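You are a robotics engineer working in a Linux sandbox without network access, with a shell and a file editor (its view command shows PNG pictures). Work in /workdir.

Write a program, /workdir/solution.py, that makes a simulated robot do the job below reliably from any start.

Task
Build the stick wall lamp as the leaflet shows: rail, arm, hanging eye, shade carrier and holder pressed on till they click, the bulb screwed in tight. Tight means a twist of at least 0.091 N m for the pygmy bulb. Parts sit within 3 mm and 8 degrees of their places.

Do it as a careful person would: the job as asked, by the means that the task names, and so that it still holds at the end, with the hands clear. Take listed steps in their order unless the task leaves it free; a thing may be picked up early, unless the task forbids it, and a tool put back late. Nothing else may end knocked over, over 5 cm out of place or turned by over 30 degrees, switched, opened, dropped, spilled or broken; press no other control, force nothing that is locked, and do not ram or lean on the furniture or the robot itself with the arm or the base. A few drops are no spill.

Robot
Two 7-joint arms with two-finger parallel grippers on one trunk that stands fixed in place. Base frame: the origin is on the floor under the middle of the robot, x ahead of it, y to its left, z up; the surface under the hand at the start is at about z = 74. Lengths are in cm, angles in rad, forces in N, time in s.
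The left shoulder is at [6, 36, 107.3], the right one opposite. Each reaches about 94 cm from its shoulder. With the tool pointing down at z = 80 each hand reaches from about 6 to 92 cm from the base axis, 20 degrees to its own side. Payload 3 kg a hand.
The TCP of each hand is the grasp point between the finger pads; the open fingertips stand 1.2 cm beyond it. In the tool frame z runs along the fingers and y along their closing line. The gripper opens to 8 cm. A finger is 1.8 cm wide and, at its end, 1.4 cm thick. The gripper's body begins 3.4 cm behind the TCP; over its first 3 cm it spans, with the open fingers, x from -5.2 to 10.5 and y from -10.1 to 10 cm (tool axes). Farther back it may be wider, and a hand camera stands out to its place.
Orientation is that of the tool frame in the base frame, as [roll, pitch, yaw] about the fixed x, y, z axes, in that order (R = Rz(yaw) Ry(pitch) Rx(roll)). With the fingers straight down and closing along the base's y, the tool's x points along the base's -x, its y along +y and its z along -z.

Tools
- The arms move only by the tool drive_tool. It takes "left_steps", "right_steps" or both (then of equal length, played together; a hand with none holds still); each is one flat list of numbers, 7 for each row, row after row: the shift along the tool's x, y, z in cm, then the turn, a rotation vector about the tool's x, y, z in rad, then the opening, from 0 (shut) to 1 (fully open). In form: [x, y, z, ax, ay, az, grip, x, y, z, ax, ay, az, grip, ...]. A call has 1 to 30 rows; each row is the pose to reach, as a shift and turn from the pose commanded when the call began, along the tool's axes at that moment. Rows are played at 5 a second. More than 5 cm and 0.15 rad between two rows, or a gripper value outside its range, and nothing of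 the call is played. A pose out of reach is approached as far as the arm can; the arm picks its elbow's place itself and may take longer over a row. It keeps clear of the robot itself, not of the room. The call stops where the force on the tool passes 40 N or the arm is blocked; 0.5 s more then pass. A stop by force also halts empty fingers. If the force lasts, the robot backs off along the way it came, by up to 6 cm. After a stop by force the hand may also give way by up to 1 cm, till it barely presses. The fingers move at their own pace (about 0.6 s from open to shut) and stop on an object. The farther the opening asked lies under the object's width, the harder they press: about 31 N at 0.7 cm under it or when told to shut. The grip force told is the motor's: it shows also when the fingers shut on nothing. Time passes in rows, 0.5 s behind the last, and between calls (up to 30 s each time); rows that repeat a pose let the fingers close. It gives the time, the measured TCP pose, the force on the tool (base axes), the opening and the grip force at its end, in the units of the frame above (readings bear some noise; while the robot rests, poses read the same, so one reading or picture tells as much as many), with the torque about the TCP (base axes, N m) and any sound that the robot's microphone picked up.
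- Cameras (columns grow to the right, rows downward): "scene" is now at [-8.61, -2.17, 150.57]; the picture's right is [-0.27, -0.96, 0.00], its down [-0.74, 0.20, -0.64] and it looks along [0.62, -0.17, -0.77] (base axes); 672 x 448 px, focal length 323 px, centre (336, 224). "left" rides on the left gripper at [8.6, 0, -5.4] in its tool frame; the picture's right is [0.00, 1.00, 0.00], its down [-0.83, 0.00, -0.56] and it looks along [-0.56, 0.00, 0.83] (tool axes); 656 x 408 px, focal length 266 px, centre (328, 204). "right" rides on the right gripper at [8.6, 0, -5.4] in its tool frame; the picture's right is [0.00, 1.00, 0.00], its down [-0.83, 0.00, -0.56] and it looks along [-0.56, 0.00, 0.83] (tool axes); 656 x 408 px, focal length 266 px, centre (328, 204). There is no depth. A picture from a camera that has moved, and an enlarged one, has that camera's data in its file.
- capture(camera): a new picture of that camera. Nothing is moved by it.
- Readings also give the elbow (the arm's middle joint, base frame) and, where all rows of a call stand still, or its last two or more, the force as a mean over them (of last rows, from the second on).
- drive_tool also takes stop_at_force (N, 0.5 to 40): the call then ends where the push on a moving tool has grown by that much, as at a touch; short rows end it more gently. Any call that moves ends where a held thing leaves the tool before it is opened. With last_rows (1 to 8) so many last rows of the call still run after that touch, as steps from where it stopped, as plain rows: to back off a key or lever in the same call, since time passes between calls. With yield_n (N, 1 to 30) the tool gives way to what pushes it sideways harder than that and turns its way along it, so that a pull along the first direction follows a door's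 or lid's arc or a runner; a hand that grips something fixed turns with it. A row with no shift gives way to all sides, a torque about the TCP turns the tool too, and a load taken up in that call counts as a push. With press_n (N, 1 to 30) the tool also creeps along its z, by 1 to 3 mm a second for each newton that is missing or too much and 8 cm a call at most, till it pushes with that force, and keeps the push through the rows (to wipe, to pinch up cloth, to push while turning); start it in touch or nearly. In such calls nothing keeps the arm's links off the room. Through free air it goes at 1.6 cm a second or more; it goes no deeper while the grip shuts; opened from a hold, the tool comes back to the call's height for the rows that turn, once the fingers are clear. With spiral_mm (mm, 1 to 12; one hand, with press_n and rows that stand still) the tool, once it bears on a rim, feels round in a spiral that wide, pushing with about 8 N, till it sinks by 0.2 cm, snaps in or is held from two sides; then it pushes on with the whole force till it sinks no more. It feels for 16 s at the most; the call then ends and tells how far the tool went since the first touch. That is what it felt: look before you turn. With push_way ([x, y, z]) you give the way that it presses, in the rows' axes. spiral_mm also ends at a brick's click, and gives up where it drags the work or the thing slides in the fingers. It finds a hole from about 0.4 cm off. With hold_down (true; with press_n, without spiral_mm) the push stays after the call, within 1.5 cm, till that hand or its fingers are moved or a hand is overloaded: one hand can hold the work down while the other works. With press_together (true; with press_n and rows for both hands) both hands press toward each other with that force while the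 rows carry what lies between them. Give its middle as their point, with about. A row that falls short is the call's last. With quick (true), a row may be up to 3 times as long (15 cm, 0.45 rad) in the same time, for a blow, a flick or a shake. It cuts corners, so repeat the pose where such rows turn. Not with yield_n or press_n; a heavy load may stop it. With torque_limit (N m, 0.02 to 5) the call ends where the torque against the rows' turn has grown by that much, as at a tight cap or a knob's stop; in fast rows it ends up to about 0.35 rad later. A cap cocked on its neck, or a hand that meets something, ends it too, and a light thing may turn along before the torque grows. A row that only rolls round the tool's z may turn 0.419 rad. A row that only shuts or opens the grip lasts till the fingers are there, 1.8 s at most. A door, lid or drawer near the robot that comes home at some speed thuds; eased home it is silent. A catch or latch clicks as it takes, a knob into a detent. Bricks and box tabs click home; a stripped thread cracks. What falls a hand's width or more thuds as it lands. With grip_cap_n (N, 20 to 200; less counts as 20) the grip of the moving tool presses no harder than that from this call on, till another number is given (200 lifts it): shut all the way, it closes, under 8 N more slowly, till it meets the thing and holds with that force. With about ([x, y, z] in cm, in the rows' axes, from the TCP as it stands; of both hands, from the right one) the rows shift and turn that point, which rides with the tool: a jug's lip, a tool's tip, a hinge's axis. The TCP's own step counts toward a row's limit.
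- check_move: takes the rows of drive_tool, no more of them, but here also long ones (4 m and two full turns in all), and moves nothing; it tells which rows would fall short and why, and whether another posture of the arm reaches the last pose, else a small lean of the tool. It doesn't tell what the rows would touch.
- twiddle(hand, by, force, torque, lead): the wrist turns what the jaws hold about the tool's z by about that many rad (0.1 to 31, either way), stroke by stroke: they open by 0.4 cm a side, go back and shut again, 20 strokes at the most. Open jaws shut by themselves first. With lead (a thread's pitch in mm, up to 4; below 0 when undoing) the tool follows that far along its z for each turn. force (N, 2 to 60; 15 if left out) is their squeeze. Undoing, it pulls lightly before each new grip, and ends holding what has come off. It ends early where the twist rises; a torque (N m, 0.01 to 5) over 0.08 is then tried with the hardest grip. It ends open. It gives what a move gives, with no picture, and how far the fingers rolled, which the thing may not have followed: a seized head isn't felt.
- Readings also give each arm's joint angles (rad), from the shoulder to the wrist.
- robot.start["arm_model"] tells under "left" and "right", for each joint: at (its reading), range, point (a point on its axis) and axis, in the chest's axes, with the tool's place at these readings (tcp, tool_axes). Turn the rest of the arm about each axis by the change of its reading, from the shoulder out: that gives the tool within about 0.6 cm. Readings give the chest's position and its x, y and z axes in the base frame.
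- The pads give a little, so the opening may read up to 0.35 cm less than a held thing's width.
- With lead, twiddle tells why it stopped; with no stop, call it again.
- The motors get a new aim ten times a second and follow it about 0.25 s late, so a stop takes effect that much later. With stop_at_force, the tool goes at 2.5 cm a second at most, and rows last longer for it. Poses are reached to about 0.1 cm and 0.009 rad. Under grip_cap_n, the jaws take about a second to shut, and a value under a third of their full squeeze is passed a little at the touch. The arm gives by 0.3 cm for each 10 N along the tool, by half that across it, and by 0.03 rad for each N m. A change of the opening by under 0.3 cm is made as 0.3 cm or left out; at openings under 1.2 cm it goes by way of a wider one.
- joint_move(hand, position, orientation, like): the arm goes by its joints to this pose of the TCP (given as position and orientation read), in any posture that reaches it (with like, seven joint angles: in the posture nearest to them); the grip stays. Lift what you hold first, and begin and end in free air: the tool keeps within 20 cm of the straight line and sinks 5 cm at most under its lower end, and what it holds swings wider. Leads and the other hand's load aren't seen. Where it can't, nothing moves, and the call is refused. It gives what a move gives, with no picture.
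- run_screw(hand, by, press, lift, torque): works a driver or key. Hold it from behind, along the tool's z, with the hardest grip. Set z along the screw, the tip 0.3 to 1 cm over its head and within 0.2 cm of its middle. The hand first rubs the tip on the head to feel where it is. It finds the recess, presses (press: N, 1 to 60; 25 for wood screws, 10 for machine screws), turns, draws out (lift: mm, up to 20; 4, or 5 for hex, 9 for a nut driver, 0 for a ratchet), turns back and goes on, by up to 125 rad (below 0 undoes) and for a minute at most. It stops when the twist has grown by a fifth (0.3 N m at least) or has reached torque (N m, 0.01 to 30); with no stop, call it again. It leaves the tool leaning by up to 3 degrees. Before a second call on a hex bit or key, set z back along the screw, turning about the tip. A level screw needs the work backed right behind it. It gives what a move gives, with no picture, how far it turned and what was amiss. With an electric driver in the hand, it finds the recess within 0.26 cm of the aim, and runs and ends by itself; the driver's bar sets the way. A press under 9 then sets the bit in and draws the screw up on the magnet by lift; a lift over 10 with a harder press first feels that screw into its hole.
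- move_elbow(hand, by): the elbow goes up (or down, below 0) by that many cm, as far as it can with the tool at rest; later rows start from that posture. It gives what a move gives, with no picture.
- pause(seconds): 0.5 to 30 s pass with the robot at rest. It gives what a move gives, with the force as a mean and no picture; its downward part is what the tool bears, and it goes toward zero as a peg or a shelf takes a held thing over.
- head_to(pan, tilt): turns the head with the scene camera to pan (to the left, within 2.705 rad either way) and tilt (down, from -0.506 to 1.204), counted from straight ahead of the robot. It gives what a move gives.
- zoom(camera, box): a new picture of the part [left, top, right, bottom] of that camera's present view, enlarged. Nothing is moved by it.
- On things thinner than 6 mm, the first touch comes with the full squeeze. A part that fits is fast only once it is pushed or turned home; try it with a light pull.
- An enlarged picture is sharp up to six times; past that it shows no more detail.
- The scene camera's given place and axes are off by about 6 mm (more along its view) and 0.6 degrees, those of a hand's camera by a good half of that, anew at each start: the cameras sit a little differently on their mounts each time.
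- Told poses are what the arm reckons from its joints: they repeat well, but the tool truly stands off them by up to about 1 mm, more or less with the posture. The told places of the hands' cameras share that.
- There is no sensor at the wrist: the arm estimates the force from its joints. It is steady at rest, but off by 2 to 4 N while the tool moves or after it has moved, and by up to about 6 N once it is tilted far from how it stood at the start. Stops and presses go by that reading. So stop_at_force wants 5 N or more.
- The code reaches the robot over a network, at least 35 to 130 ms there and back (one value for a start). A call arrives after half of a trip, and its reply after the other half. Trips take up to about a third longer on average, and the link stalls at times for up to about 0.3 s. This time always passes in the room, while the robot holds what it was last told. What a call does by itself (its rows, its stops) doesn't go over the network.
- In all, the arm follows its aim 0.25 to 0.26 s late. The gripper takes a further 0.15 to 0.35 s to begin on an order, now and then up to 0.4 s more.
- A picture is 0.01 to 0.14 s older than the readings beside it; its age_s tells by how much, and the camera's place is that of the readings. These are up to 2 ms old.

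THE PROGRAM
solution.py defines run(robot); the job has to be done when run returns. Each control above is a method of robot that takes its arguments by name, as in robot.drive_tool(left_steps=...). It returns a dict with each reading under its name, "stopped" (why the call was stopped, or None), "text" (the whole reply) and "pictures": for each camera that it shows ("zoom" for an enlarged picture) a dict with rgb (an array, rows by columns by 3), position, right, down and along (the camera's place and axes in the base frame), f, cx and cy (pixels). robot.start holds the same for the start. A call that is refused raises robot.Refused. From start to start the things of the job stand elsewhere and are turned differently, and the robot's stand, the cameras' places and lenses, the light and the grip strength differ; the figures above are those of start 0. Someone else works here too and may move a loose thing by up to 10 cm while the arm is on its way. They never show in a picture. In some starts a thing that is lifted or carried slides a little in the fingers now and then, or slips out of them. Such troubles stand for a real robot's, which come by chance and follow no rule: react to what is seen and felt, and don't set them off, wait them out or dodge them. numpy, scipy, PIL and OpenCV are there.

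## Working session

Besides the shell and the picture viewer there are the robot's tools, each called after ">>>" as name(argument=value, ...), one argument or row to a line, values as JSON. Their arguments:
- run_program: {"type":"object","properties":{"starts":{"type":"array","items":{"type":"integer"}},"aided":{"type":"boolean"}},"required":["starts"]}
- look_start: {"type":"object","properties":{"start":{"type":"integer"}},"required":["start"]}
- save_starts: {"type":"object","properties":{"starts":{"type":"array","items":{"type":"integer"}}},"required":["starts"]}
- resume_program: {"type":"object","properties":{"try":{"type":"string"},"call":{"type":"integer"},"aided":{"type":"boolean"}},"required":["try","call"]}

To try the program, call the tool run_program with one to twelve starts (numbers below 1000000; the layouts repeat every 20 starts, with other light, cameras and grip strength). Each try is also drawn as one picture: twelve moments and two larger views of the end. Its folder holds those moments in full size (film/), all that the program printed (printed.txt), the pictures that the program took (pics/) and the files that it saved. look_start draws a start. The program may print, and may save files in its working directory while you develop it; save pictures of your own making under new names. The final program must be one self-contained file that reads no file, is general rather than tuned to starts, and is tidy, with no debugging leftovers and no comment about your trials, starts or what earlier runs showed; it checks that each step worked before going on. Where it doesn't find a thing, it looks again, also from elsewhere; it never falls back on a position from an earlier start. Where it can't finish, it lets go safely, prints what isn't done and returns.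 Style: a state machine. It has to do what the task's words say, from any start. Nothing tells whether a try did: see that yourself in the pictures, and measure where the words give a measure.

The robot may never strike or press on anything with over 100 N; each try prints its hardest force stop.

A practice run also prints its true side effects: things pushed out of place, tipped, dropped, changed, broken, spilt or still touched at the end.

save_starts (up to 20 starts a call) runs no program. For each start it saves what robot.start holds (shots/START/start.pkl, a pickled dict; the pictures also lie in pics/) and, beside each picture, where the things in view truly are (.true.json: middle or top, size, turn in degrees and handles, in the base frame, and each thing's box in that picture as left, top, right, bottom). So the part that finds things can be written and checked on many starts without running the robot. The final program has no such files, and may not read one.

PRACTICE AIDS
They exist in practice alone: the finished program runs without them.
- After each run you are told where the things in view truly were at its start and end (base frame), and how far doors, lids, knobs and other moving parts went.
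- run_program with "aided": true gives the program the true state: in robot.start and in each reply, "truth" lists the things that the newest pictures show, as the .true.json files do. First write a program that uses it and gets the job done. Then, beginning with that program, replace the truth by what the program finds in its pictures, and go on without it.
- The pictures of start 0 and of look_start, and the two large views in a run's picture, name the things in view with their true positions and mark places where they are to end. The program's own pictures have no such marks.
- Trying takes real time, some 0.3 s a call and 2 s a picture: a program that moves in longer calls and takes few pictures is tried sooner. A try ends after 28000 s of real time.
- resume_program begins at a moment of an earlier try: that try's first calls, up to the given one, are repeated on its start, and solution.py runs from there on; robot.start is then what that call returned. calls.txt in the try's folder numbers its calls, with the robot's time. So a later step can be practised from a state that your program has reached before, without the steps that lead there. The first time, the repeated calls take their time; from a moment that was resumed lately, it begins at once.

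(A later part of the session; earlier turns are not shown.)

>>> run_program(
  starts=[300,301,302,303,304,305,306,307,308,309],
)

```text
start 300: the program ran to its end; ended at 662 s after 415 calls; force stops 0; side effects: none; picture: runs/067_start300/film.png
truly, at the start (base frame, cm): slatted back plate middle [52.9, -13.6, 76.6], turned -92.0 degrees; triangle brace middle [52.2, 5.0, 79.1], turned -92.0 degrees; triangle brace middle [59.1, 4.7, 79.1], turned -92.0 degrees; drum shade middle [55.1, -43.2, 81.6], turned -92.0 degrees; notched rail middle [43.2, 7.4, 77.2], turned -92.0 degrees; forked arm middle [58.1, 15.2, 81.8], turned -92.0 degrees; hanging eye middle [47.7, 17.9, 76.5], turned -92.0 degrees; shade carrier middle [42.6, -32.1, 77.2], turned -92.0 degrees; ribbed bulb holder middle [54.5, -32.7, 78.1], turned -92.0 degrees; pygmy bulb middle [42.1, -42.6, 79.1], turned -92.0 degrees; stick wall lamp leaflet middle [81.0, -12.3, 87.3], turned -89.0 degrees; green craft board middle [50.9, -13.5, 76.1], turned -92.0 degrees
truly, at the end (base frame, cm): slatted back plate middle [52.7, -13.6, 76.6], turned -93.0 degrees; triangle brace middle [51.9, -7.5, 79.7], turned -93.0 degrees; triangle brace middle [54.2, -7.7, 79.7], turned -94.0 degrees; drum shade middle [52.9, -9.5, 94.5], turned -93.0 degrees; notched rail middle [52.8, -12.3, 77.0], turned -93.0 degrees; forked arm middle [52.9, -9.6, 82.5], turned -93.0 degrees; hanging eye middle [53.3, -2.6, 77.1], turned -93.0 degrees; shade carrier middle [52.9, -9.6, 88.5], turned -93.0 degrees; ribbed bulb holder middle [52.9, -9.6, 91.1], turned -93.0 degrees; green craft board middle [50.9, -13.5, 76.1], turned -92.0 degrees; stick wall lamp leaflet middle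 [81.0, -12.3, 87.3], turned -89.0 degrees
The lamp is built.

start 301: the program ran to its end; ended at 597 s after 399 calls; force stops 0; side effects: none; picture: runs/067_start301/film.png
truly, at the start (base frame, cm): slatted back plate middle [51.9, -6.7, 76.6], turned -91.0 degrees; triangle brace middle [50.8, 11.8, 79.1], turned -91.0 degrees; triangle brace middle [57.8, 11.6, 79.1], turned -91.0 degrees; drum shade middle [54.7, -36.3, 81.6], turned -91.0 degrees; notched rail middle [41.8, 14.0, 77.2], turned -91.0 degrees; forked arm middle [56.5, 22.2, 81.8], turned -91.0 degrees; hanging eye middle [46.1, 24.6, 76.5], turned -91.0 degrees; shade carrier middle [42.0, -25.5, 77.2], turned -91.0 degrees; ribbed bulb holder middle [54.0, -25.8, 78.1], turned -91.0 degrees; pygmy bulb middle [41.7, -36.0, 79.1], turned -91.0 degrees; green craft board middle [49.9, -6.7, 76.1], turned -91.0 degrees; stick wall lamp leaflet middle [80.4, -11.7, 87.3], turned -99.0 degrees
truly, at the end (base frame, cm): slatted back plate middle [51.9, -6.8, 76.6], turned -92.0 degrees; triangle brace middle [50.9, -0.8, 79.7], turned -92.0 degrees; triangle brace middle [53.3, -0.8, 79.7], turned -91.0 degrees; drum shade middle [52.1, -2.8, 94.5], turned -92.0 degrees; notched rail middle [51.9, -5.5, 77.0], turned -92.0 degrees; forked arm middle [52.0, -2.8, 82.5], turned -92.0 degrees; hanging eye middle [52.2, 4.2, 77.1], turned -91.0 degrees; shade carrier middle [52.0, -2.8, 88.5], turned -92.0 degrees; ribbed bulb holder middle [52.0, -2.8, 91.1], turned -92.0 degrees; pygmy bulb middle [52.0, -2.8, 94.3], turned 136.0 degrees; green craft board middle [49.9, -6.7, 76.1], turned -91.0 degrees; stick wall lamp leaflet middle [80.4, -11.7, 87.3],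 turned -99.0 degrees
The lamp is built.

start 302: the program ran to its end; ended at 1017 s after 641 calls; force stops 0; side effects: none; picture: runs/067_start302/film.png
truly, at the start (base frame, cm): slatted back plate middle [61.8, -15.0, 76.6], turned -93.0 degrees; triangle brace middle [61.4, 3.5, 79.1], turned -93.0 degrees; triangle brace middle [68.4, 3.1, 79.1], turned -93.0 degrees; drum shade middle [63.5, -44.7, 81.6], turned -93.0 degrees; notched rail middle [52.5, 6.1, 77.2], turned -93.0 degrees; forked arm middle [67.5, 13.7, 81.8], turned -93.0 degrees; hanging eye middle [57.2, 16.5, 76.5], turned -93.0 degrees; shade carrier middle [51.1, -33.4, 77.2], turned -93.0 degrees; ribbed bulb holder middle [63.1, -34.1, 78.1], turned -93.0 degrees; pygmy bulb middle [50.5, -43.9, 79.1], turned -93.0 degrees; green craft board middle [59.8, -14.9, 76.1], turned -93.0 degrees
truly, at the end (base frame, cm): slatted back plate middle [61.9, -15.0, 76.6], turned -94.0 degrees; triangle brace middle [61.1, -9.0, 79.7], turned -94.0 degrees; triangle brace middle [63.4, -9.1, 79.7], turned -94.0 degrees; drum shade middle [62.0, -10.9, 94.5], turned -96.0 degrees; notched rail middle [61.9, -13.7, 77.0], turned -94.0 degrees; forked arm middle [62.1, -11.0, 82.5], turned -93.0 degrees; hanging eye middle [62.6, -4.0, 77.1], turned -94.0 degrees; shade carrier middle [62.1, -11.0, 88.5], turned -96.0 degrees; ribbed bulb holder middle [62.1, -11.0, 91.1], turned -96.0 degrees; pygmy bulb middle [62.1, -11.0, 94.3], turned 121.0 degrees; green craft board middle [59.8, -14.9, 76.1], turned -93.0 degrees
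Setback: the brace slipped out of the left hand
Setback: the shade slipped out of the right hand
The lamp is built.

start 303: the program ran to its end; ended at 962 s after 660 calls; force stops 0; side effects: none; picture: runs/067_start303/film.png
truly, at the start (base frame, cm): slatted back plate middle [51.6, -8.2, 76.6], turned -94.0 degrees; triangle brace middle [51.4, 10.3, 79.1], turned -94.0 degrees; triangle brace middle [58.4, 9.9, 79.1], turned -94.0 degrees; drum shade middle [53.2, -37.9, 81.6], turned -94.0 degrees; notched rail middle [42.5, 12.9, 77.2], turned -94.0 degrees; forked arm middle [57.6, 20.5, 81.8], turned -94.0 degrees; hanging eye middle [47.2, 23.4, 76.5], turned -94.0 degrees; shade carrier middle [40.9, -26.5, 77.2], turned -94.0 degrees; ribbed bulb holder middle [52.9, -27.3, 78.1], turned -94.0 degrees; pygmy bulb middle [40.2, -37.0, 79.1], turned -94.0 degrees; green craft board middle [49.6, -8.1, 76.1], turned -94.0 degrees; stick wall lamp leaflet middle [82.9, -1.2, 87.3], turned -77.0 degrees
truly, at the end (base frame, cm): slatted back plate middle [51.6, -8.5, 76.6], turned -95.0 degrees; triangle brace middle [50.9, -2.4, 79.7], turned -95.0 degrees; triangle brace middle [53.3, -2.6, 79.7], turned -95.0 degrees; drum shade middle [51.9, -4.5, 94.5], turned -94.0 degrees; notched rail middle [51.7, -7.2, 77.0], turned -95.0 degrees; forked arm middle [52.0, -4.5, 82.5], turned -94.0 degrees; hanging eye middle [52.5, 2.5, 77.1], turned -95.0 degrees; shade carrier middle [52.0, -4.5, 88.5], turned -94.0 degrees; ribbed bulb holder middle [51.9, -4.5, 91.1], turned -95.0 degrees; pygmy bulb middle [51.9, -4.4, 94.3], turned 139.0 degrees; green craft board middle [49.7, -8.1, 76.1], turned -94.0 degrees
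Setback: the hanging eye slipped out of the left hand
Setback: the left hand was stopped: stopped in row 3 (left hand): the arm was blocked (arm near the other arm); the commanded pose is now the measured one
The lamp is built.

start 304: the program ran to its end; ended at 666 s after 422 calls; force stops 0; side effects: none; picture: runs/067_start304/film.png
truly, at the start (base frame, cm): slatted back plate middle [56.2, -0.6, 76.6], turned -92.0 degrees; triangle brace middle [55.3, 18.0, 79.1], turned -92.0 degrees; triangle brace middle [62.3, 17.7, 79.1], turned -92.0 degrees; drum shade middle [58.7, -30.2, 81.6], turned -92.0 degrees; notched rail middle [46.4, 20.3, 77.2], turned -92.0 degrees; forked arm middle [61.2, 28.3, 81.8], turned -92.0 degrees; hanging eye middle [50.7, 30.9, 76.5], turned -92.0 degrees; shade carrier middle [46.0, -19.2, 77.2], turned -92.0 degrees; ribbed bulb holder middle [58.0, -19.7, 78.1], turned -92.0 degrees; pygmy bulb middle [45.7, -29.7, 79.1], turned -92.0 degrees; green craft board middle [54.2, -0.5, 76.1], turned -92.0 degrees; stick wall lamp leaflet middle [85.5, 3.2, 87.3], turned -84.0 degrees
truly, at the end (base frame, cm): slatted back plate middle [56.1, -0.5, 76.6], turned -92.0 degrees; triangle brace middle [55.2, 5.5, 79.7], turned -92.0 degrees; triangle brace middle [57.6, 5.4, 79.7], turned -93.0 degrees; drum shade middle [56.3, 3.5, 94.5], turned -92.0 degrees; notched rail middle [56.2, 0.8, 77.0], turned -92.0 degrees; forked arm middle [56.3, 3.5, 82.5], turned -92.0 degrees; hanging eye middle [56.6, 10.5, 77.1], turned -93.0 degrees; shade carrier middle [56.3, 3.5, 88.5], turned -92.0 degrees; ribbed bulb holder middle [56.3, 3.5, 91.1], turned -93.0 degrees
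The lamp is built.

start 305: the program ran to its end; ended at 691 s after 428 calls; force stops 0; side effects: none; picture: runs/067_start305/film.png
truly, at the start (base frame, cm): slatted back plate middle [56.9, -8.8, 76.6], turned -93.0 degrees; triangle brace middle [56.3, 9.7, 79.1], turned -93.0 degrees; triangle brace middle [63.3, 9.4, 79.1], turned -93.0 degrees; drum shade middle [58.8, -38.5, 81.6], turned -93.0 degrees; notched rail middle [47.5, 12.2, 77.2], turned -93.0 degrees; forked arm middle [62.4, 19.9, 81.8], turned -93.0 degrees; hanging eye middle [52.0, 22.7, 76.5], turned -93.0 degrees; shade carrier middle [46.4, -27.3, 77.2], turned -93.0 degrees; ribbed bulb holder middle [58.4, -27.9, 78.1], turned -93.0 degrees; pygmy bulb middle [45.8, -37.8, 79.1], turned -93.0 degrees; green craft board middle [54.9, -8.7, 76.1], turned -93.0 degrees; stick wall lamp leaflet middle [86.9, -1.9, 87.3], turned -85.0 degrees
truly, at the end (base frame, cm): slatted back plate middle [57.4, -9.0, 76.6], turned -92.0 degrees; triangle brace middle [56.5, -2.9, 79.7], turned -92.0 degrees; triangle brace middle [58.8, -3.1, 79.7], turned -92.0 degrees; drum shade middle [57.5, -5.0, 94.5], turned -93.0 degrees; notched rail middle [57.5, -7.7, 77.0], turned -92.0 degrees; forked arm middle [57.6, -5.0, 82.5], turned -93.0 degrees; hanging eye middle [57.9, 2.0, 77.1], turned -92.0 degrees; shade carrier middle [57.6, -5.0, 88.5], turned -93.0 degrees; ribbed bulb holder middle [57.6, -5.0, 91.1], turned -92.0 degrees; green craft board middle [54.9, -8.7, 76.1], turned -93.0 degrees
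The lamp is built.

start 306: the program ran to its end; ended at 631 s after 396 calls; force stops 0; side effects: none; picture: runs/067_start306/film.png
truly, at the start (base frame, cm): slatted back plate middle [46.4, -12.6, 76.6], turned -91.0 degrees; triangle brace middle [45.1, 5.9, 79.1], turned -91.0 degrees; triangle brace middle [52.1, 5.8, 79.1], turned -91.0 degrees; drum shade middle [49.6, -42.2, 81.6], turned -91.0 degrees; notched rail middle [36.1, 8.0, 77.2], turned -91.0 degrees; forked arm middle [50.7, 16.3, 81.8], turned -91.0 degrees; hanging eye middle [40.2, 18.7, 76.5], turned -91.0 degrees; shade carrier middle [36.7, -31.5, 77.2], turned -91.0 degrees; ribbed bulb holder middle [48.7, -31.6, 78.1], turned -91.0 degrees; pygmy bulb middle [36.6, -42.0, 79.1], turned -91.0 degrees; stick wall lamp leaflet middle [73.3, -22.5, 87.3], turned -87.0 degrees; green craft board middle [44.4, -12.6, 76.1], turned -91.0 degrees
truly, at the end (base frame, cm): slatted back plate middle [46.4, -12.6, 76.6], turned -92.0 degrees; triangle brace middle [45.4, -6.5, 79.7], turned -92.0 degrees; triangle brace middle [47.8, -6.7, 79.7], turned -92.0 degrees; drum shade middle [46.5, -8.6, 94.5], turned -91.0 degrees; notched rail middle [46.4, -11.3, 77.0], turned -92.0 degrees; forked arm middle [46.5, -8.6, 82.5], turned -91.0 degrees; hanging eye middle [46.7, -1.5, 77.1], turned -92.0 degrees; shade carrier middle [46.5, -8.6, 88.5], turned -91.0 degrees; ribbed bulb holder middle [46.5, -8.6, 91.1], turned -91.0 degrees; stick wall lamp leaflet middle [73.3, -22.5, 87.3], turned -87.0 degrees; green craft board middle [44.4, -12.6, 76.1], turned -91.0 degrees
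The lamp is built.

start 307: the program ran to its end; ended at 618 s after 400 calls; force stops 0; side effects: none; picture: runs/067_start307/film.png
truly, at the start (base frame, cm): slatted back plate middle [46.6, -2.1, 76.6], turned -90.0 degrees; triangle brace middle [45.1, 16.4, 79.1], turned -90.0 degrees; triangle brace middle [52.1, 16.4, 79.1], turned -90.0 degrees; drum shade middle [50.0, -31.6, 81.6], turned -90.0 degrees; notched rail middle [36.1, 18.5, 77.2], turned -90.0 degrees; forked arm middle [50.6, 26.9, 81.8], turned -90.0 degrees; hanging eye middle [40.1, 29.2, 76.5], turned -90.0 degrees; shade carrier middle [37.0, -21.0, 77.2], turned -90.0 degrees; ribbed bulb holder middle [49.0, -21.1, 78.1], turned -90.0 degrees; pygmy bulb middle [37.0, -31.5, 79.1], turned -90.0 degrees; stick wall lamp leaflet middle [78.0, 7.4, 87.3], turned -89.0 degrees; green craft board middle [44.6, -2.1, 76.1], turned -90.0 degrees
truly, at the end (base frame, cm): slatted back plate middle [46.4, -2.0, 76.6], turned -90.0 degrees; triangle brace middle [45.2, 4.0, 79.7], turned -90.0 degrees; triangle brace middle [47.6, 4.0, 79.7], turned -90.0 degrees; drum shade middle [46.4, 2.1, 94.5], turned -91.0 degrees; notched rail middle [46.4, -0.7, 77.0], turned -90.0 degrees; forked arm middle [46.4, 2.0, 82.5], turned -90.0 degrees; hanging eye middle [46.4, 9.0, 77.1], turned -90.0 degrees; shade carrier middle [46.4, 2.0, 88.5], turned -90.0 degrees; ribbed bulb holder middle [46.4, 2.0, 91.1], turned -90.0 degrees; pygmy bulb middle [46.4, 2.0, 94.3], turned 120.0 degrees
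The lamp is built.

start 308: the program ran to its end; ended at 605 s after 401 calls; force stops 0; side effects: none; picture: runs/067_start308/film.png
truly, at the start (base frame, cm): slatted back plate middle [47.9, -2.6, 76.6], turned -93.0 degrees; triangle brace middle [47.3, 16.0, 79.1], turned -93.0 degrees; triangle brace middle [54.3, 15.6, 79.1], turned -93.0 degrees; drum shade middle [49.9, -32.2, 81.6], turned -93.0 degrees; notched rail middle [38.4, 18.4, 77.2], turned -93.0 degrees; forked arm middle [53.3, 26.2, 81.8], turned -93.0 degrees; hanging eye middle [42.9, 28.9, 76.5], turned -93.0 degrees; shade carrier middle [37.5, -21.1, 77.2], turned -93.0 degrees; ribbed bulb holder middle [49.4, -21.7, 78.1], turned -93.0 degrees; pygmy bulb middle [37.0, -31.6, 79.1], turned -93.0 degrees; stick wall lamp leaflet middle [77.7, -9.8, 87.3], turned -89.0 degrees; green craft board middle [45.9, -2.5, 76.1], turned -93.0 degrees
truly, at the end (base frame, cm): slatted back plate middle [47.8, -2.4, 76.6], turned -93.0 degrees; triangle brace middle [47.0, 3.7, 79.7], turned -93.0 degrees; triangle brace middle [49.4, 3.5, 79.7], turned -93.0 degrees; drum shade middle [48.0, 1.6, 94.5], turned -93.0 degrees; notched rail middle [47.9, -1.1, 77.0], turned -93.0 degrees; forked arm middle [48.1, 1.6, 82.5], turned -93.0 degrees; hanging eye middle [48.5, 8.6, 77.1], turned -93.0 degrees; shade carrier middle [48.1, 1.6, 88.5], turned -93.0 degrees; ribbed bulb holder middle [48.1, 1.6, 91.1], turned -94.0 degrees; pygmy bulb middle [48.0, 1.6, 94.3], turned 135.0 degrees; stick wall lamp leaflet middle [77.7, -9.8, 87.3], turned -89.0 degrees
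The lamp is built.

start 309: the program ran to its end; ended at 879 s after 551 calls; force stops 0; side effects: none; picture: runs/067_start309/film.png
truly, at the start (base frame, cm): slatted back plate middle [56.5, -2.8, 76.6], turned -92.0 degrees; triangle brace middle [55.5, 15.8, 79.1], turned -92.0 degrees; triangle brace middle [62.5, 15.6, 79.1], turned -92.0 degrees; drum shade middle [59.2, -32.4, 81.6], turned -92.0 degrees; notched rail middle [46.5, 18.0, 77.2], turned -92.0 degrees; forked arm middle [61.2, 26.1, 81.8], turned -92.0 degrees; hanging eye middle [50.8, 28.6, 76.5], turned -92.0 degrees; shade carrier middle [46.5, -21.5, 77.2], turned -92.0 degrees; ribbed bulb holder middle [58.5, -21.8, 78.1], turned -92.0 degrees; pygmy bulb middle [46.2, -32.0, 79.1], turned -92.0 degrees; green craft board middle [54.5, -2.7, 76.1], turned -92.0 degrees; stick wall lamp leaflet middle [89.0, -7.9, 87.3], turned -71.0 degrees
truly, at the end (base frame, cm): slatted back plate middle [56.3, -2.9, 76.6], turned -93.0 degrees; triangle brace middle [55.4, 3.1, 79.7], turned -93.0 degrees; triangle brace middle [57.7, 2.9, 79.7], turned -93.0 degrees; drum shade middle [56.4, 1.1, 94.5], turned -92.0 degrees; notched rail middle [56.3, -1.6, 77.0], turned -93.0 degrees; forked arm middle [56.5, 1.1, 82.5], turned -93.0 degrees; hanging eye middle [56.8, 8.1, 77.1], turned -93.0 degrees; shade carrier middle [56.5, 1.1, 88.5], turned -92.0 degrees; ribbed bulb holder middle [56.5, 1.1, 91.1], turned -93.0 degrees
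Setback: the brace slipped out of the left hand
The lamp is built.
```

```bash
cd /workdir && ls runs/067_start300 runs/067_start300/film | head -40; grep -n twiddle runs/067_start30*/calls.txt | cut -c1-220; sed -n 1,5p runs/067_start300/calls.txt
```

```text
runs/067_start300:
calls.txt
film
film.png
pics
printed.txt
solution.py

runs/067_start300/film:
00_0s.png
01_19s.png
02_43s.png
03_96s.png
04_123s.png
05_156s.png
06_196s.png
07_246s.png
08_306s.png
09_398s.png
10_537s.png
11_662s.png
runs/067_start300/calls.txt:330:330 507.7 s twiddle
runs/067_start300/calls.txt:331:331 520.6 s twiddle
runs/067_start301/calls.txt:336:336 491.7 s twiddle
runs/067_start301/calls.txt:337:337 503.9 s twiddle
runs/067_start302/calls.txt:451:451 677.2 s twiddle
runs/067_start302/calls.txt:452:452 690.0 s twiddle
runs/067_start303/calls.txt:597:597 857.6 s twiddle
runs/067_start303/calls.txt:598:598 869.8 s twiddle
runs/067_start304/calls.txt:337:337 509.9 s twiddle
runs/067_start304/calls.txt:338:338 522.9 s twiddle
runs/067_start305/calls.txt:344:344 536.5 s twiddle
runs/067_start305/calls.txt:345:345 550.3 s twiddle
runs/067_start306/calls.txt:331:331 517.0 s twiddle
runs/067_start306/calls.txt:332:332 529.9 s twiddle
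runs/067_start307/calls.txt:334:334 502.4 s twiddle
runs/067_start307/calls.txt:335:335 514.7 s twiddle
runs/067_start308/calls.txt:335:335 493.6 s twiddle
runs/067_start308/calls.txt:336:336 505.9 s twiddle
runs/067_start309/calls.txt:467:467 727.5 s twiddle
runs/067_start309/calls.txt:468:468 741.2 s twiddle
1 0.1 s capture
2 0.3 s check_move
3 1.5 s drive_tool
4 3.8 s drive_tool
5 4.0 s check_move
```

View /workdir/runs/067_start303/film.png

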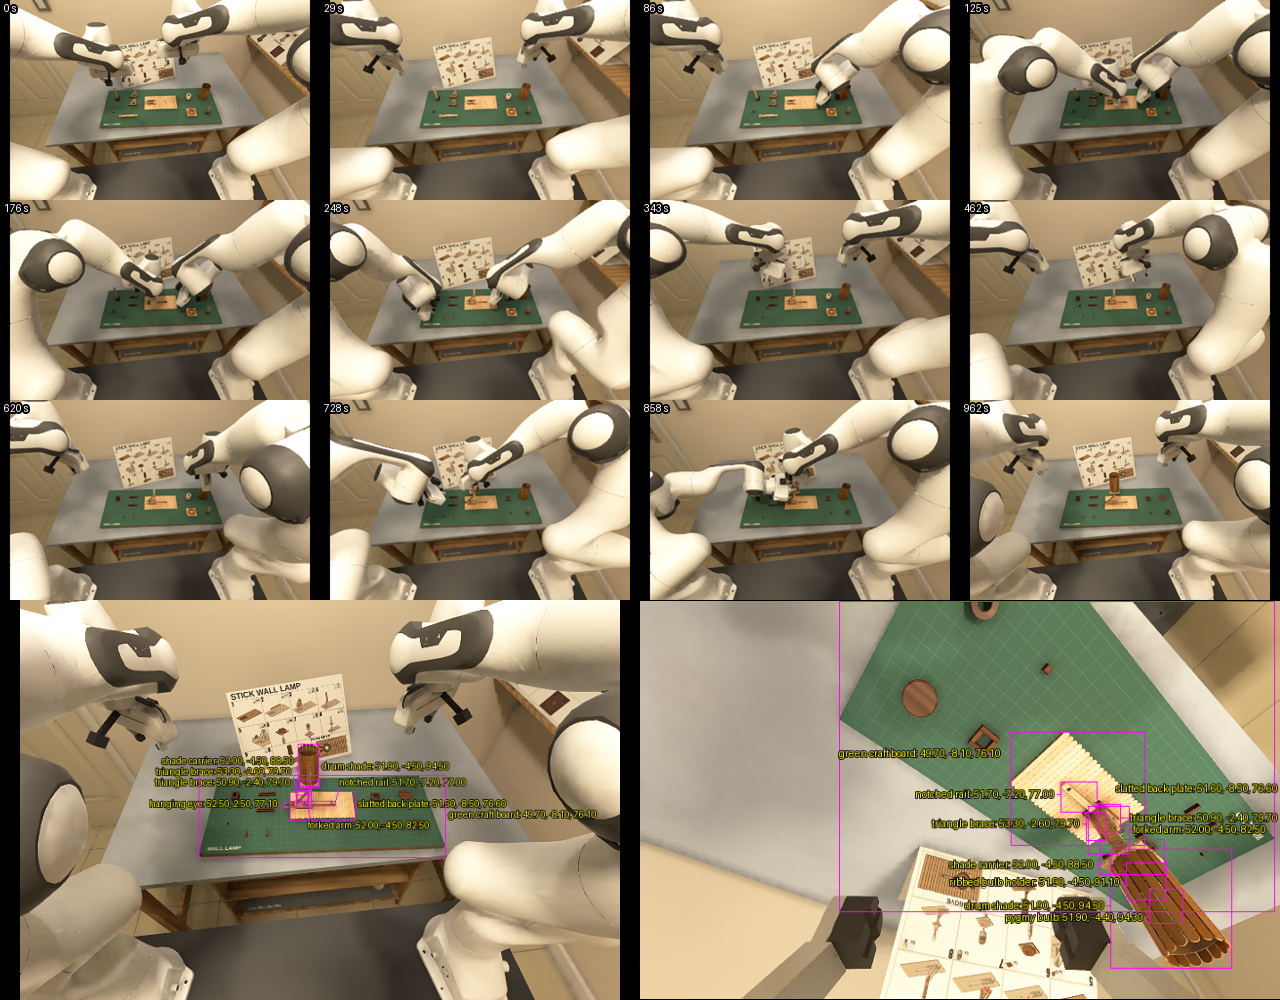

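```bash
cd /workdir && python3 - <<'E'
import glob,os
from PIL import Image, ImageDraw
rows=[]
for s in (301,300,304,305,306,309):
    run='runs/067_start%d'%s
    calls=[l.split() for l in open(run+'/calls.txt') if l[0].isdigit()]
    shots=[int(c[0]) for c in calls if c[-1] in('zoom','capture')]
    files=[p for p in sorted(glob.glob(run+'/pics/*.png'),key=lambda p:int(os.path.basename(p).split('_')[0])) if not os.path.basename(p).startswith('000')]
    tw=max(int(c[0]) for c in calls if c[-1]=='twiddle')
    after=[p for c,p in zip(shots,files) if c>tw]
    print(s,len(shots),len(files),[os.path.basename(p) for p in after])
    rows.append((s,after[2]))
W,H=520,324
sheet=Image.new('RGB',(3*W,2*H))
for k,(s,p) in enumerate(rows):
    im=Image.open(p).convert('RGB').resize((W,H)); ImageDraw.Draw(im).text((5,5),str(s),fill=(255,0,0)); sheet.paste(im,(k%3*W,k//3*H))
sheet.save('v/bulbs067.png')
E
```

```text
301 60 60 ['398_zoom.png', '412_zoom.png', '413_zoom.png', '417_zoom.png', '418_zoom.png', '424_zoom.png', '425_zoom.png', '435_zoom.png', '436_zoom.png']
300 62 62 ['392_zoom.png', '406_zoom.png', '407_zoom.png', '411_zoom.png', '412_zoom.png', '418_zoom.png', '419_zoom.png', '429_zoom.png', '430_zoom.png', '452_zoom.png', '453_zoom.png']
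304 64 64 ['401_zoom.png', '415_zoom.png', '416_zoom.png', '420_zoom.png', '421_zoom.png', '428_zoom.png', '429_zoom.png', '438_zoom.png', '439_zoom.png', '459_zoom.png', '460_zoom.png']
305 66 66 ['406_zoom.png', '420_zoom.png', '421_zoom.png', '425_zoom.png', '426_zoom.png', '432_zoom.png', '433_zoom.png', '443_zoom.png', '444_zoom.png', '465_zoom.png', '466_zoom.png']
306 60 60 ['395_zoom.png', '409_zoom.png', '410_zoom.png', '414_zoom.png', '415_zoom.png', '421_zoom.png', '422_zoom.png', '432_zoom.png', '433_zoom.png']
309 84 84 ['536_zoom.png', '549_zoom.png', '550_zoom.png', '554_zoom.png', '555_zoom.png', '562_zoom.png', '563_zoom.png', '572_zoom.png', '573_zoom.png', '593_zoom.png', '594_zoom.png']
```

View /workdir/v/bulbs067.png

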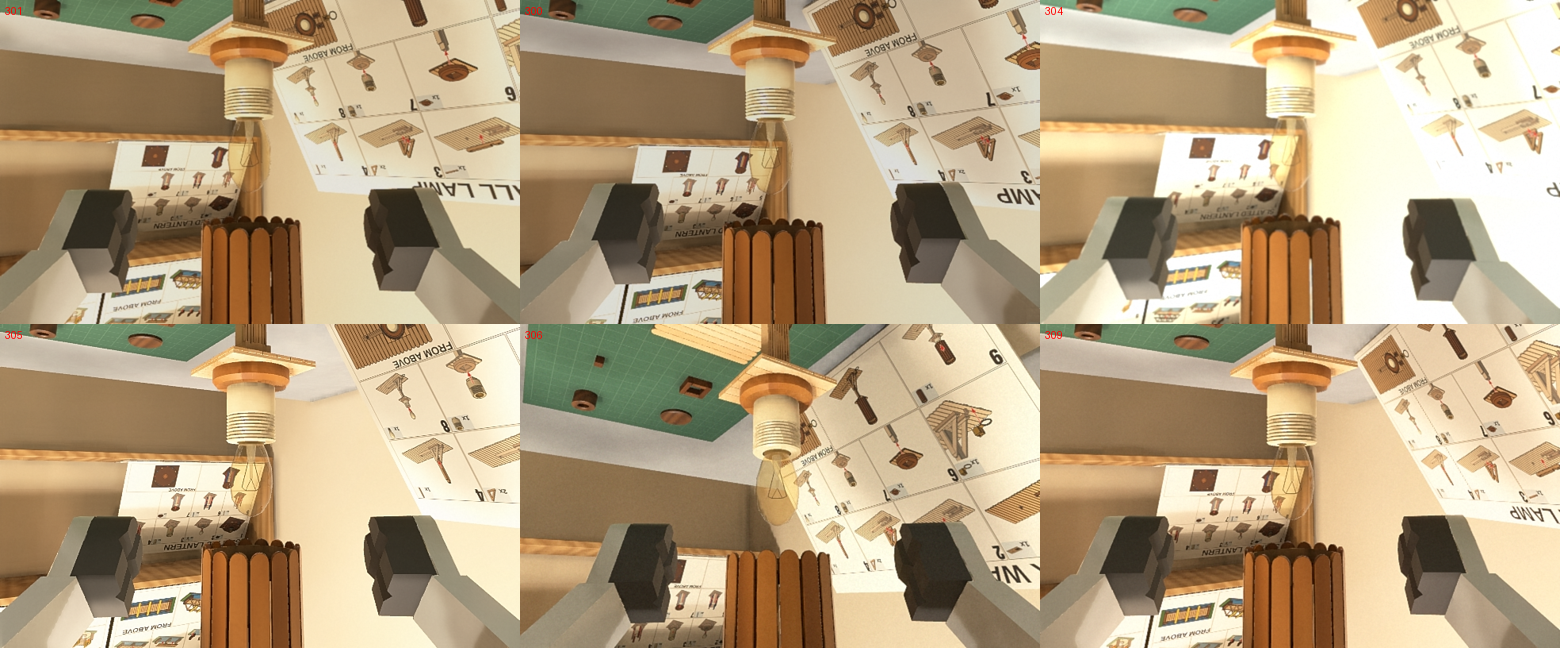

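>>> run_program(
  starts=[310,311,312,313,314,315,316,317,318,319],
)

```text
start 310: the program ran to its end; ended at 621 s after 399 calls; force stops 0; side effects: none; picture: runs/068_start310/film.png
truly, at the start (base frame, cm): slatted back plate middle [51.4, 3.0, 76.6], turned -90.0 degrees; triangle brace middle [49.9, 21.5, 79.1], turned -90.0 degrees; triangle brace middle [56.9, 21.5, 79.1], turned -90.0 degrees; drum shade middle [54.9, -26.5, 81.6], turned -90.0 degrees; notched rail middle [40.9, 23.5, 77.2], turned -90.0 degrees; forked arm middle [55.4, 32.0, 81.8], turned -90.0 degrees; hanging eye middle [44.9, 34.2, 76.5], turned -90.0 degrees; shade carrier middle [41.9, -16.0, 77.2], turned -90.0 degrees; ribbed bulb holder middle [53.9, -16.0, 78.1], turned -90.0 degrees; pygmy bulb middle [41.9, -26.5, 79.1], turned -90.0 degrees; stick wall lamp leaflet middle [80.7, 10.0, 87.3], turned -101.0 degrees; green craft board middle [49.4, 3.0, 76.1], turned -90.0 degrees
truly, at the end (base frame, cm): slatted back plate middle [51.5, 3.1, 76.6], turned -90.0 degrees; triangle brace middle [50.3, 9.0, 79.7], turned -90.0 degrees; triangle brace middle [52.8, 9.1, 79.7], turned -90.0 degrees; drum shade middle [51.5, 7.1, 94.5], turned -90.0 degrees; notched rail middle [51.5, 4.4, 77.0], turned -90.0 degrees; forked arm middle [51.6, 7.1, 82.5], turned -90.0 degrees; hanging eye middle [51.6, 14.1, 77.1], turned -90.0 degrees; shade carrier middle [51.5, 7.1, 88.5], turned -90.0 degrees; ribbed bulb holder middle [51.5, 7.1, 91.1], turned -90.0 degrees; pygmy bulb middle [51.5, 7.1, 94.3], turned 143.0 degrees; green craft board middle [49.4, 3.0, 76.1], turned -90.0 degrees
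The lamp is built.

start 311: the program ran to its end; ended at 630 s after 419 calls; force stops 0; side effects: none; picture: runs/068_start311/film.png
truly, at the start (base frame, cm): slatted back plate middle [47.1, 0.2, 76.6], turned -93.0 degrees; triangle brace middle [46.4, 18.7, 79.1], turned -93.0 degrees; triangle brace middle [53.4, 18.4, 79.1], turned -93.0 degrees; drum shade middle [49.3, -29.5, 81.6], turned -93.0 degrees; notched rail middle [37.5, 21.1, 77.2], turned -93.0 degrees; forked arm middle [52.4, 29.0, 81.8], turned -93.0 degrees; hanging eye middle [42.0, 31.7, 76.5], turned -93.0 degrees; shade carrier middle [36.8, -18.4, 77.2], turned -93.0 degrees; ribbed bulb holder middle [48.8, -18.9, 78.1], turned -93.0 degrees; pygmy bulb middle [36.3, -28.9, 79.1], turned -93.0 degrees; stick wall lamp leaflet middle [79.2, 6.8, 87.3], turned -97.0 degrees; green craft board middle [45.1, 0.3, 76.1], turned -93.0 degrees
truly, at the end (base frame, cm): slatted back plate middle [47.3, 0.3, 76.6], turned -93.0 degrees; triangle brace middle [46.4, 6.4, 79.7], turned -93.0 degrees; triangle brace middle [48.8, 6.2, 79.7], turned -93.0 degrees; drum shade middle [47.5, 4.3, 94.5], turned -93.0 degrees; notched rail middle [47.4, 1.6, 77.0], turned -93.0 degrees; forked arm middle [47.5, 4.3, 82.5], turned -92.0 degrees; hanging eye middle [47.9, 11.3, 77.1], turned -93.0 degrees; shade carrier middle [47.5, 4.3, 88.5], turned -93.0 degrees; ribbed bulb holder middle [47.5, 4.3, 91.1], turned -93.0 degrees
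The lamp is built.

start 312: the program ran to its end; ended at 639 s after 398 calls; force stops 0; side effects: none; picture: runs/068_start312/film.png
truly, at the start (base frame, cm): slatted back plate middle [53.1, -11.3, 76.6], turned -93.0 degrees; triangle brace middle [52.5, 7.2, 79.1], turned -93.0 degrees; triangle brace middle [59.5, 6.9, 79.1], turned -93.0 degrees; drum shade middle [55.0, -41.0, 81.6], turned -93.0 degrees; notched rail middle [43.7, 9.7, 77.2], turned -93.0 degrees; forked arm middle [58.6, 17.4, 81.8], turned -93.0 degrees; hanging eye middle [48.2, 20.2, 76.5], turned -93.0 degrees; shade carrier middle [42.6, -29.8, 77.2], turned -93.0 degrees; ribbed bulb holder middle [54.6, -30.4, 78.1], turned -93.0 degrees; pygmy bulb middle [42.0, -40.3, 79.1], turned -93.0 degrees; stick wall lamp leaflet middle [82.1, -12.6, 87.3], turned -98.0 degrees; green craft board middle [51.1, -11.2, 76.1], turned -93.0 degrees
truly, at the end (base frame, cm): slatted back plate middle [53.4, -11.2, 76.6], turned -94.0 degrees; triangle brace middle [52.6, -5.1, 79.7], turned -94.0 degrees; triangle brace middle [55.0, -5.3, 79.7], turned -94.0 degrees; drum shade middle [53.7, -7.2, 94.5], turned -94.0 degrees; notched rail middle [53.5, -9.9, 77.0], turned -94.0 degrees; forked arm middle [53.7, -7.2, 82.5], turned -94.0 degrees; hanging eye middle [54.1, -0.2, 77.1], turned -94.0 degrees; shade carrier middle [53.7, -7.2, 88.5], turned -94.0 degrees; ribbed bulb holder middle [53.7, -7.2, 91.1], turned -94.0 degrees; green craft board middle [51.1, -11.2, 76.1], turned -93.0 degrees
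The lamp is built.

start 313: the program ran to its end; ended at 592 s after 401 calls; force stops 0; side effects: none; picture: runs/068_start313/film.png
truly, at the start (base frame, cm): slatted back plate middle [47.1, -7.3, 76.6], turned -92.0 degrees; triangle brace middle [46.2, 11.3, 79.1], turned -92.0 degrees; triangle brace middle [53.2, 11.1, 79.1], turned -92.0 degrees; drum shade middle [49.6, -36.9, 81.6], turned -92.0 degrees; notched rail middle [37.3, 13.6, 77.2], turned -92.0 degrees; forked arm middle [52.0, 21.6, 81.8], turned -92.0 degrees; hanging eye middle [41.6, 24.2, 76.5], turned -92.0 degrees; shade carrier middle [37.0, -25.9, 77.2], turned -92.0 degrees; ribbed bulb holder middle [49.0, -26.3, 78.1], turned -92.0 degrees; pygmy bulb middle [36.6, -36.4, 79.1], turned -92.0 degrees; green craft board middle [45.1, -7.2, 76.1], turned -92.0 degrees; stick wall lamp leaflet middle [75.1, -0.4, 87.3], turned -92.0 degrees
truly, at the end (base frame, cm): slatted back plate middle [47.1, -7.3, 76.6], turned -94.0 degrees; triangle brace middle [46.3, -1.2, 79.7], turned -94.0 degrees; triangle brace middle [48.7, -1.4, 79.7], turned -94.0 degrees; drum shade middle [47.4, -3.3, 94.5], turned -94.0 degrees; notched rail middle [47.2, -6.0, 77.0], turned -94.0 degrees; forked arm middle [47.4, -3.3, 82.5], turned -94.0 degrees; hanging eye middle [47.8, 3.7, 77.1], turned -94.0 degrees; shade carrier middle [47.4, -3.3, 88.5], turned -94.0 degrees; ribbed bulb holder middle [47.4, -3.3, 91.1], turned -94.0 degrees; green craft board middle [45.1, -7.2, 76.1], turned -92.0 degrees
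The lamp is built.

start 314: the program ran to its end; ended at 639 s after 419 calls; force stops 0; side effects: none; picture: runs/068_start314/film.png
truly, at the start (base frame, cm): slatted back plate middle [46.8, -11.4, 76.6], turned -93.0 degrees; triangle brace middle [46.2, 7.1, 79.1], turned -93.0 degrees; triangle brace middle [53.2, 6.8, 79.1], turned -93.0 degrees; drum shade middle [49.0, -41.0, 81.6], turned -93.0 degrees; notched rail middle [37.3, 9.5, 77.2], turned -93.0 degrees; forked arm middle [52.1, 17.4, 81.8], turned -93.0 degrees; hanging eye middle [41.7, 20.1, 76.5], turned -93.0 degrees; shade carrier middle [36.5, -30.0, 77.2], turned -93.0 degrees; ribbed bulb holder middle [48.4, -30.5, 78.1], turned -93.0 degrees; pygmy bulb middle [36.0, -40.5, 79.1], turned -93.0 degrees; green craft board middle [44.8, -11.3, 76.1], turned -93.0 degrees; stick wall lamp leaflet middle [74.5, -15.1, 87.3], turned -85.0 degrees
truly, at the end (base frame, cm): slatted back plate middle [46.8, -11.2, 76.6], turned -93.0 degrees; triangle brace middle [45.8, -5.1, 79.7], turned -93.0 degrees; triangle brace middle [48.2, -5.2, 79.7], turned -93.0 degrees; drum shade middle [47.0, -7.1, 94.5], turned -93.0 degrees; notched rail middle [46.8, -9.9, 77.0], turned -93.0 degrees; forked arm middle [46.9, -7.2, 82.5], turned -93.0 degrees; hanging eye middle [47.3, -0.2, 77.1], turned -93.0 degrees; shade carrier middle [46.9, -7.2, 88.5], turned -92.0 degrees; ribbed bulb holder middle [46.9, -7.2, 91.1], turned -92.0 degrees; stick wall lamp leaflet middle [74.5, -15.1, 87.3], turned -85.0 degrees; green craft board middle [44.8, -11.3, 76.1], turned -93.0 degrees
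The lamp is built.

start 315: the program ran to its end; ended at 650 s after 417 calls; force stops 0; side effects: none; picture: runs/068_start315/film.png
truly, at the start (base frame, cm): slatted back plate middle [57.4, -4.1, 76.6], turned -93.0 degrees; triangle brace middle [56.8, 14.5, 79.1], turned -93.0 degrees; triangle brace middle [63.8, 14.1, 79.1], turned -93.0 degrees; drum shade middle [59.4, -33.7, 81.6], turned -93.0 degrees; notched rail middle [47.9, 16.9, 77.2], turned -93.0 degrees; forked arm middle [62.8, 24.7, 81.8], turned -93.0 degrees; hanging eye middle [52.5, 27.4, 76.5], turned -93.0 degrees; shade carrier middle [47.0, -22.6, 77.2], turned -93.0 degrees; ribbed bulb holder middle [59.0, -23.2, 78.1], turned -93.0 degrees; pygmy bulb middle [46.5, -33.1, 79.1], turned -93.0 degrees; green craft board middle [55.4, -4.0, 76.1], turned -93.0 degrees; stick wall lamp leaflet middle [86.3, -11.0, 87.3], turned -87.0 degrees
truly, at the end (base frame, cm): slatted back plate middle [57.4, -4.2, 76.6], turned -94.0 degrees; triangle brace middle [56.6, 1.9, 79.7], turned -94.0 degrees; triangle brace middle [58.9, 1.7, 79.7], turned -94.0 degrees; drum shade middle [57.7, -0.2, 94.5], turned -93.0 degrees; notched rail middle [57.4, -2.9, 77.0], turned -94.0 degrees; forked arm middle [57.6, -0.2, 82.5], turned -93.0 degrees; hanging eye middle [58.1, 6.8, 77.1], turned -94.0 degrees; shade carrier middle [57.6, -0.2, 88.5], turned -93.0 degrees; ribbed bulb holder middle [57.6, -0.2, 91.1], turned -92.0 degrees; green craft board middle [55.4, -4.0, 76.1], turned -93.0 degrees
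The lamp is built.

start 316: the program ran to its end; ended at 631 s after 399 calls; force stops 0; side effects: none; picture: runs/068_start316/film.png
truly, at the start (base frame, cm): slatted back plate middle [46.4, -12.3, 76.6], turned -90.0 degrees; triangle brace middle [44.8, 6.2, 79.1], turned -90.0 degrees; triangle brace middle [51.8, 6.3, 79.1], turned -90.0 degrees; drum shade middle [49.9, -41.7, 81.6], turned -90.0 degrees; notched rail middle [35.8, 8.2, 77.2], turned -90.0 degrees; forked arm middle [50.3, 16.8, 81.8], turned -90.0 degrees; hanging eye middle [39.8, 19.0, 76.5], turned -90.0 degrees; shade carrier middle [36.9, -31.3, 77.2], turned -90.0 degrees; ribbed bulb holder middle [48.9, -31.3, 78.1], turned -90.0 degrees; pygmy bulb middle [36.9, -41.8, 79.1], turned -90.0 degrees; green craft board middle [44.4, -12.3, 76.1], turned -90.0 degrees; stick wall lamp leaflet middle [76.6, -22.1, 87.3], turned -106.0 degrees
truly, at the end (base frame, cm): slatted back plate middle [46.4, -12.3, 76.6], turned -90.0 degrees; triangle brace middle [45.2, -6.3, 79.7], turned -90.0 degrees; triangle brace middle [47.6, -6.3, 79.7], turned -90.0 degrees; drum shade middle [46.3, -8.2, 94.5], turned -90.0 degrees; notched rail middle [46.4, -11.0, 77.0], turned -90.0 degrees; forked arm middle [46.4, -8.2, 82.5], turned -90.0 degrees; hanging eye middle [46.4, -1.2, 77.1], turned -90.0 degrees; shade carrier middle [46.4, -8.2, 88.5], turned -90.0 degrees; ribbed bulb holder middle [46.4, -8.3, 91.1], turned -90.0 degrees; pygmy bulb middle [46.4, -8.3, 94.3], turned 141.0 degrees; stick wall lamp leaflet middle [76.6, -22.1, 87.3], turned -106.0 degrees; green craft board middle [44.4, -12.3, 76.1], turned -90.0 degrees
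The lamp is built.

start 317: the program ran to its end; ended at 680 s after 455 calls; force stops 0; side effects: none; picture: runs/068_start317/film.png
truly, at the start (base frame, cm): slatted back plate middle [46.8, -3.2, 76.6], turned -91.0 degrees; triangle brace middle [45.7, 15.3, 79.1], turned -91.0 degrees; triangle brace middle [52.7, 15.2, 79.1], turned -91.0 degrees; drum shade middle [49.7, -32.8, 81.6], turned -91.0 degrees; notched rail middle [36.7, 17.5, 77.2], turned -91.0 degrees; forked arm middle [51.4, 25.7, 81.8], turned -91.0 degrees; hanging eye middle [40.9, 28.1, 76.5], turned -91.0 degrees; shade carrier middle [36.9, -22.0, 77.2], turned -91.0 degrees; ribbed bulb holder middle [48.9, -22.3, 78.1], turned -91.0 degrees; pygmy bulb middle [36.7, -32.5, 79.1], turned -91.0 degrees; green craft board middle [44.8, -3.2, 76.1], turned -91.0 degrees; stick wall lamp leaflet middle [77.7, -3.4, 87.3], turned -88.0 degrees
truly, at the end (base frame, cm): slatted back plate middle [46.7, -3.1, 76.6], turned -92.0 degrees; triangle brace middle [45.8, 2.9, 79.7], turned -92.0 degrees; triangle brace middle [48.1, 2.8, 79.7], turned -92.0 degrees; drum shade middle [46.8, 0.9, 94.5], turned -92.0 degrees; notched rail middle [46.8, -1.8, 77.0], turned -92.0 degrees; forked arm middle [46.9, 0.9, 82.5], turned -92.0 degrees; hanging eye middle [47.1, 7.9, 77.1], turned -92.0 degrees; shade carrier middle [46.9, 0.9, 88.5], turned -91.0 degrees; ribbed bulb holder middle [46.9, 0.9, 91.1], turned -91.0 degrees; pygmy bulb middle [46.8, 0.9, 94.3], turned 122.0 degrees; green craft board middle [44.8, -3.2, 76.1], turned -91.0 degrees
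The lamp is built.

start 318: the program ran to its end; ended at 3045 s after 2124 calls; force stops 0; side effects: none; picture: runs/068_start318/film.png
truly, at the start (base frame, cm): slatted back plate middle [46.6, -7.3, 76.6], turned -91.0 degrees; triangle brace middle [45.5, 11.3, 79.1], turned -91.0 degrees; triangle brace middle [52.5, 11.1, 79.1], turned -91.0 degrees; drum shade middle [49.4, -36.8, 81.6], turned -91.0 degrees; notched rail middle [36.5, 13.5, 77.2], turned -91.0 degrees; forked arm middle [51.2, 21.6, 81.8], turned -91.0 degrees; hanging eye middle [40.8, 24.1, 76.5], turned -91.0 degrees; shade carrier middle [36.6, -26.0, 77.2], turned -91.0 degrees; ribbed bulb holder middle [48.6, -26.3, 78.1], turned -91.0 degrees; pygmy bulb middle [36.4, -36.5, 79.1], turned -91.0 degrees; green craft board middle [44.6, -7.2, 76.1], turned -91.0 degrees; stick wall lamp leaflet middle [78.5, -2.8, 87.3], turned -95.0 degrees
truly, at the end (base frame, cm): slatted back plate middle [47.0, -7.0, 76.6], turned -92.0 degrees; triangle brace middle [46.0, -1.0, 79.7], turned -93.0 degrees; triangle brace middle [48.4, -1.1, 79.7], turned -92.0 degrees; drum shade middle [47.2, -3.0, 94.5], turned -71.0 degrees; notched rail middle [47.0, -5.7, 77.0], turned -92.0 degrees; forked arm middle [47.1, -3.0, 82.5], turned -92.0 degrees; hanging eye middle [47.5, 4.0, 77.1], turned -93.0 degrees; shade carrier middle [47.1, -3.0, 88.5], turned -92.0 degrees; ribbed bulb holder middle [47.1, -3.0, 91.1], turned -91.0 degrees; pygmy bulb middle [47.1, -3.1, 94.3], turned 130.0 degrees; green craft board middle [44.9, -7.3, 76.1], turned -92.0 degrees
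Setback: the hanging eye slipped out of the left hand
Setback: the hanging eye slipped out of the left hand
Setback: the hanging eye slipped out of the left hand
Setback: the shade slipped out of the right hand
The lamp is built.

start 319: the program ran to its end; ended at 713 s after 446 calls; force stops 0; side effects: none; picture: runs/068_start319/film.png
truly, at the start (base frame, cm): slatted back plate middle [56.4, -7.0, 76.6], turned -90.0 degrees; triangle brace middle [54.9, 11.5, 79.1], turned -90.0 degrees; triangle brace middle [61.9, 11.5, 79.1], turned -90.0 degrees; drum shade middle [59.9, -36.5, 81.6], turned -90.0 degrees; notched rail middle [45.9, 13.5, 77.2], turned -90.0 degrees; forked arm middle [60.4, 22.0, 81.8], turned -90.0 degrees; hanging eye middle [49.9, 24.2, 76.5], turned -90.0 degrees; shade carrier middle [46.9, -26.0, 77.2], turned -90.0 degrees; ribbed bulb holder middle [58.9, -26.0, 78.1], turned -90.0 degrees; pygmy bulb middle [46.9, -36.5, 79.1], turned -90.0 degrees; green craft board middle [54.4, -7.0, 76.1], turned -90.0 degrees; stick wall lamp leaflet middle [84.8, -7.4, 87.3], turned -91.0 degrees
truly, at the end (base frame, cm): slatted back plate middle [56.1, -6.9, 76.6], turned -90.0 degrees; triangle brace middle [55.0, -0.9, 79.7], turned -90.0 degrees; triangle brace middle [57.3, -0.9, 79.7], turned -90.0 degrees; drum shade middle [56.1, -2.8, 94.5], turned -90.0 degrees; notched rail middle [56.1, -5.6, 77.0], turned -90.0 degrees; forked arm middle [56.1, -2.9, 82.5], turned -90.0 degrees; hanging eye middle [56.1, 4.2, 77.1], turned -90.0 degrees; shade carrier middle [56.1, -2.8, 88.5], turned -90.0 degrees; ribbed bulb holder middle [56.1, -2.8, 91.1], turned -90.0 degrees; green craft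 board middle [54.4, -7.0, 76.1], turned -90.0 degrees
The lamp is built.
```

```bash
cd /workdir && python3 - <<'E'
import glob,os
from PIL import Image, ImageDraw
rows=[]
for s in range(310,320):
    run='runs/068_start%d'%s
    calls=[l.split() for l in open(run+'/calls.txt') if l[0].isdigit()]
    shots=[int(c[0]) for c in calls if c[-1] in('zoom','capture')]
    files=[p for p in sorted(glob.glob(run+'/pics/*.png'),key=lambda p:int(os.path.basename(p).split('_')[0])) if not os.path.basename(p).startswith('000')]
    tws=[int(c[0]) for c in calls if c[-1]=='twiddle']
    after=[p for c,p in zip(shots,files) if c>max(tws)]
    print(s,len(shots),len(files),'twiddles',tws)
    if s in (311,312,313,314,315,319): rows.append((s,after[2]))
W,H=520,324
sheet=Image.new('RGB',(3*W,2*H))
for k,(s,p) in enumerate(rows):
    im=Image.open(p).convert('RGB').resize((W,H)); ImageDraw.Draw(im).text((5,5),str(s),fill=(255,0,0)); sheet.paste(im,(k%3*W,k//3*H))
sheet.save('v/bulbs068.png')
E
cat runs/068_start318/printed.txt; cmp solution.py runs/068_start318/solution.py && echo same; ls runs/068_start318/pics | tail -12
```

```text
310 60 60 twiddles [336, 337]
311 64 64 twiddles [336, 337]
312 60 60 twiddles [335, 336]
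313 60 60 twiddles [335, 336]
314 62 62 twiddles [336, 337]
315 62 62 twiddles [334, 335]
316 60 60 twiddles [333, 334]
317 64 64 twiddles [357, 358]
318 355 355 twiddles [1911, 1912]
319 70 70 twiddles [362, 363]
Setback: the hanging eye slipped out of the left hand
Setback: the hanging eye slipped out of the left hand
Setback: the hanging eye slipped out of the left hand
Setback: the shade slipped out of the right hand
The lamp is built.
same
970_zoom.json
970_zoom.png
976_scene.json
976_scene.png
983_left.json
983_left.png
988_left.json
988_left.png
992_left.json
992_left.png
997_left.json
997_left.png
```

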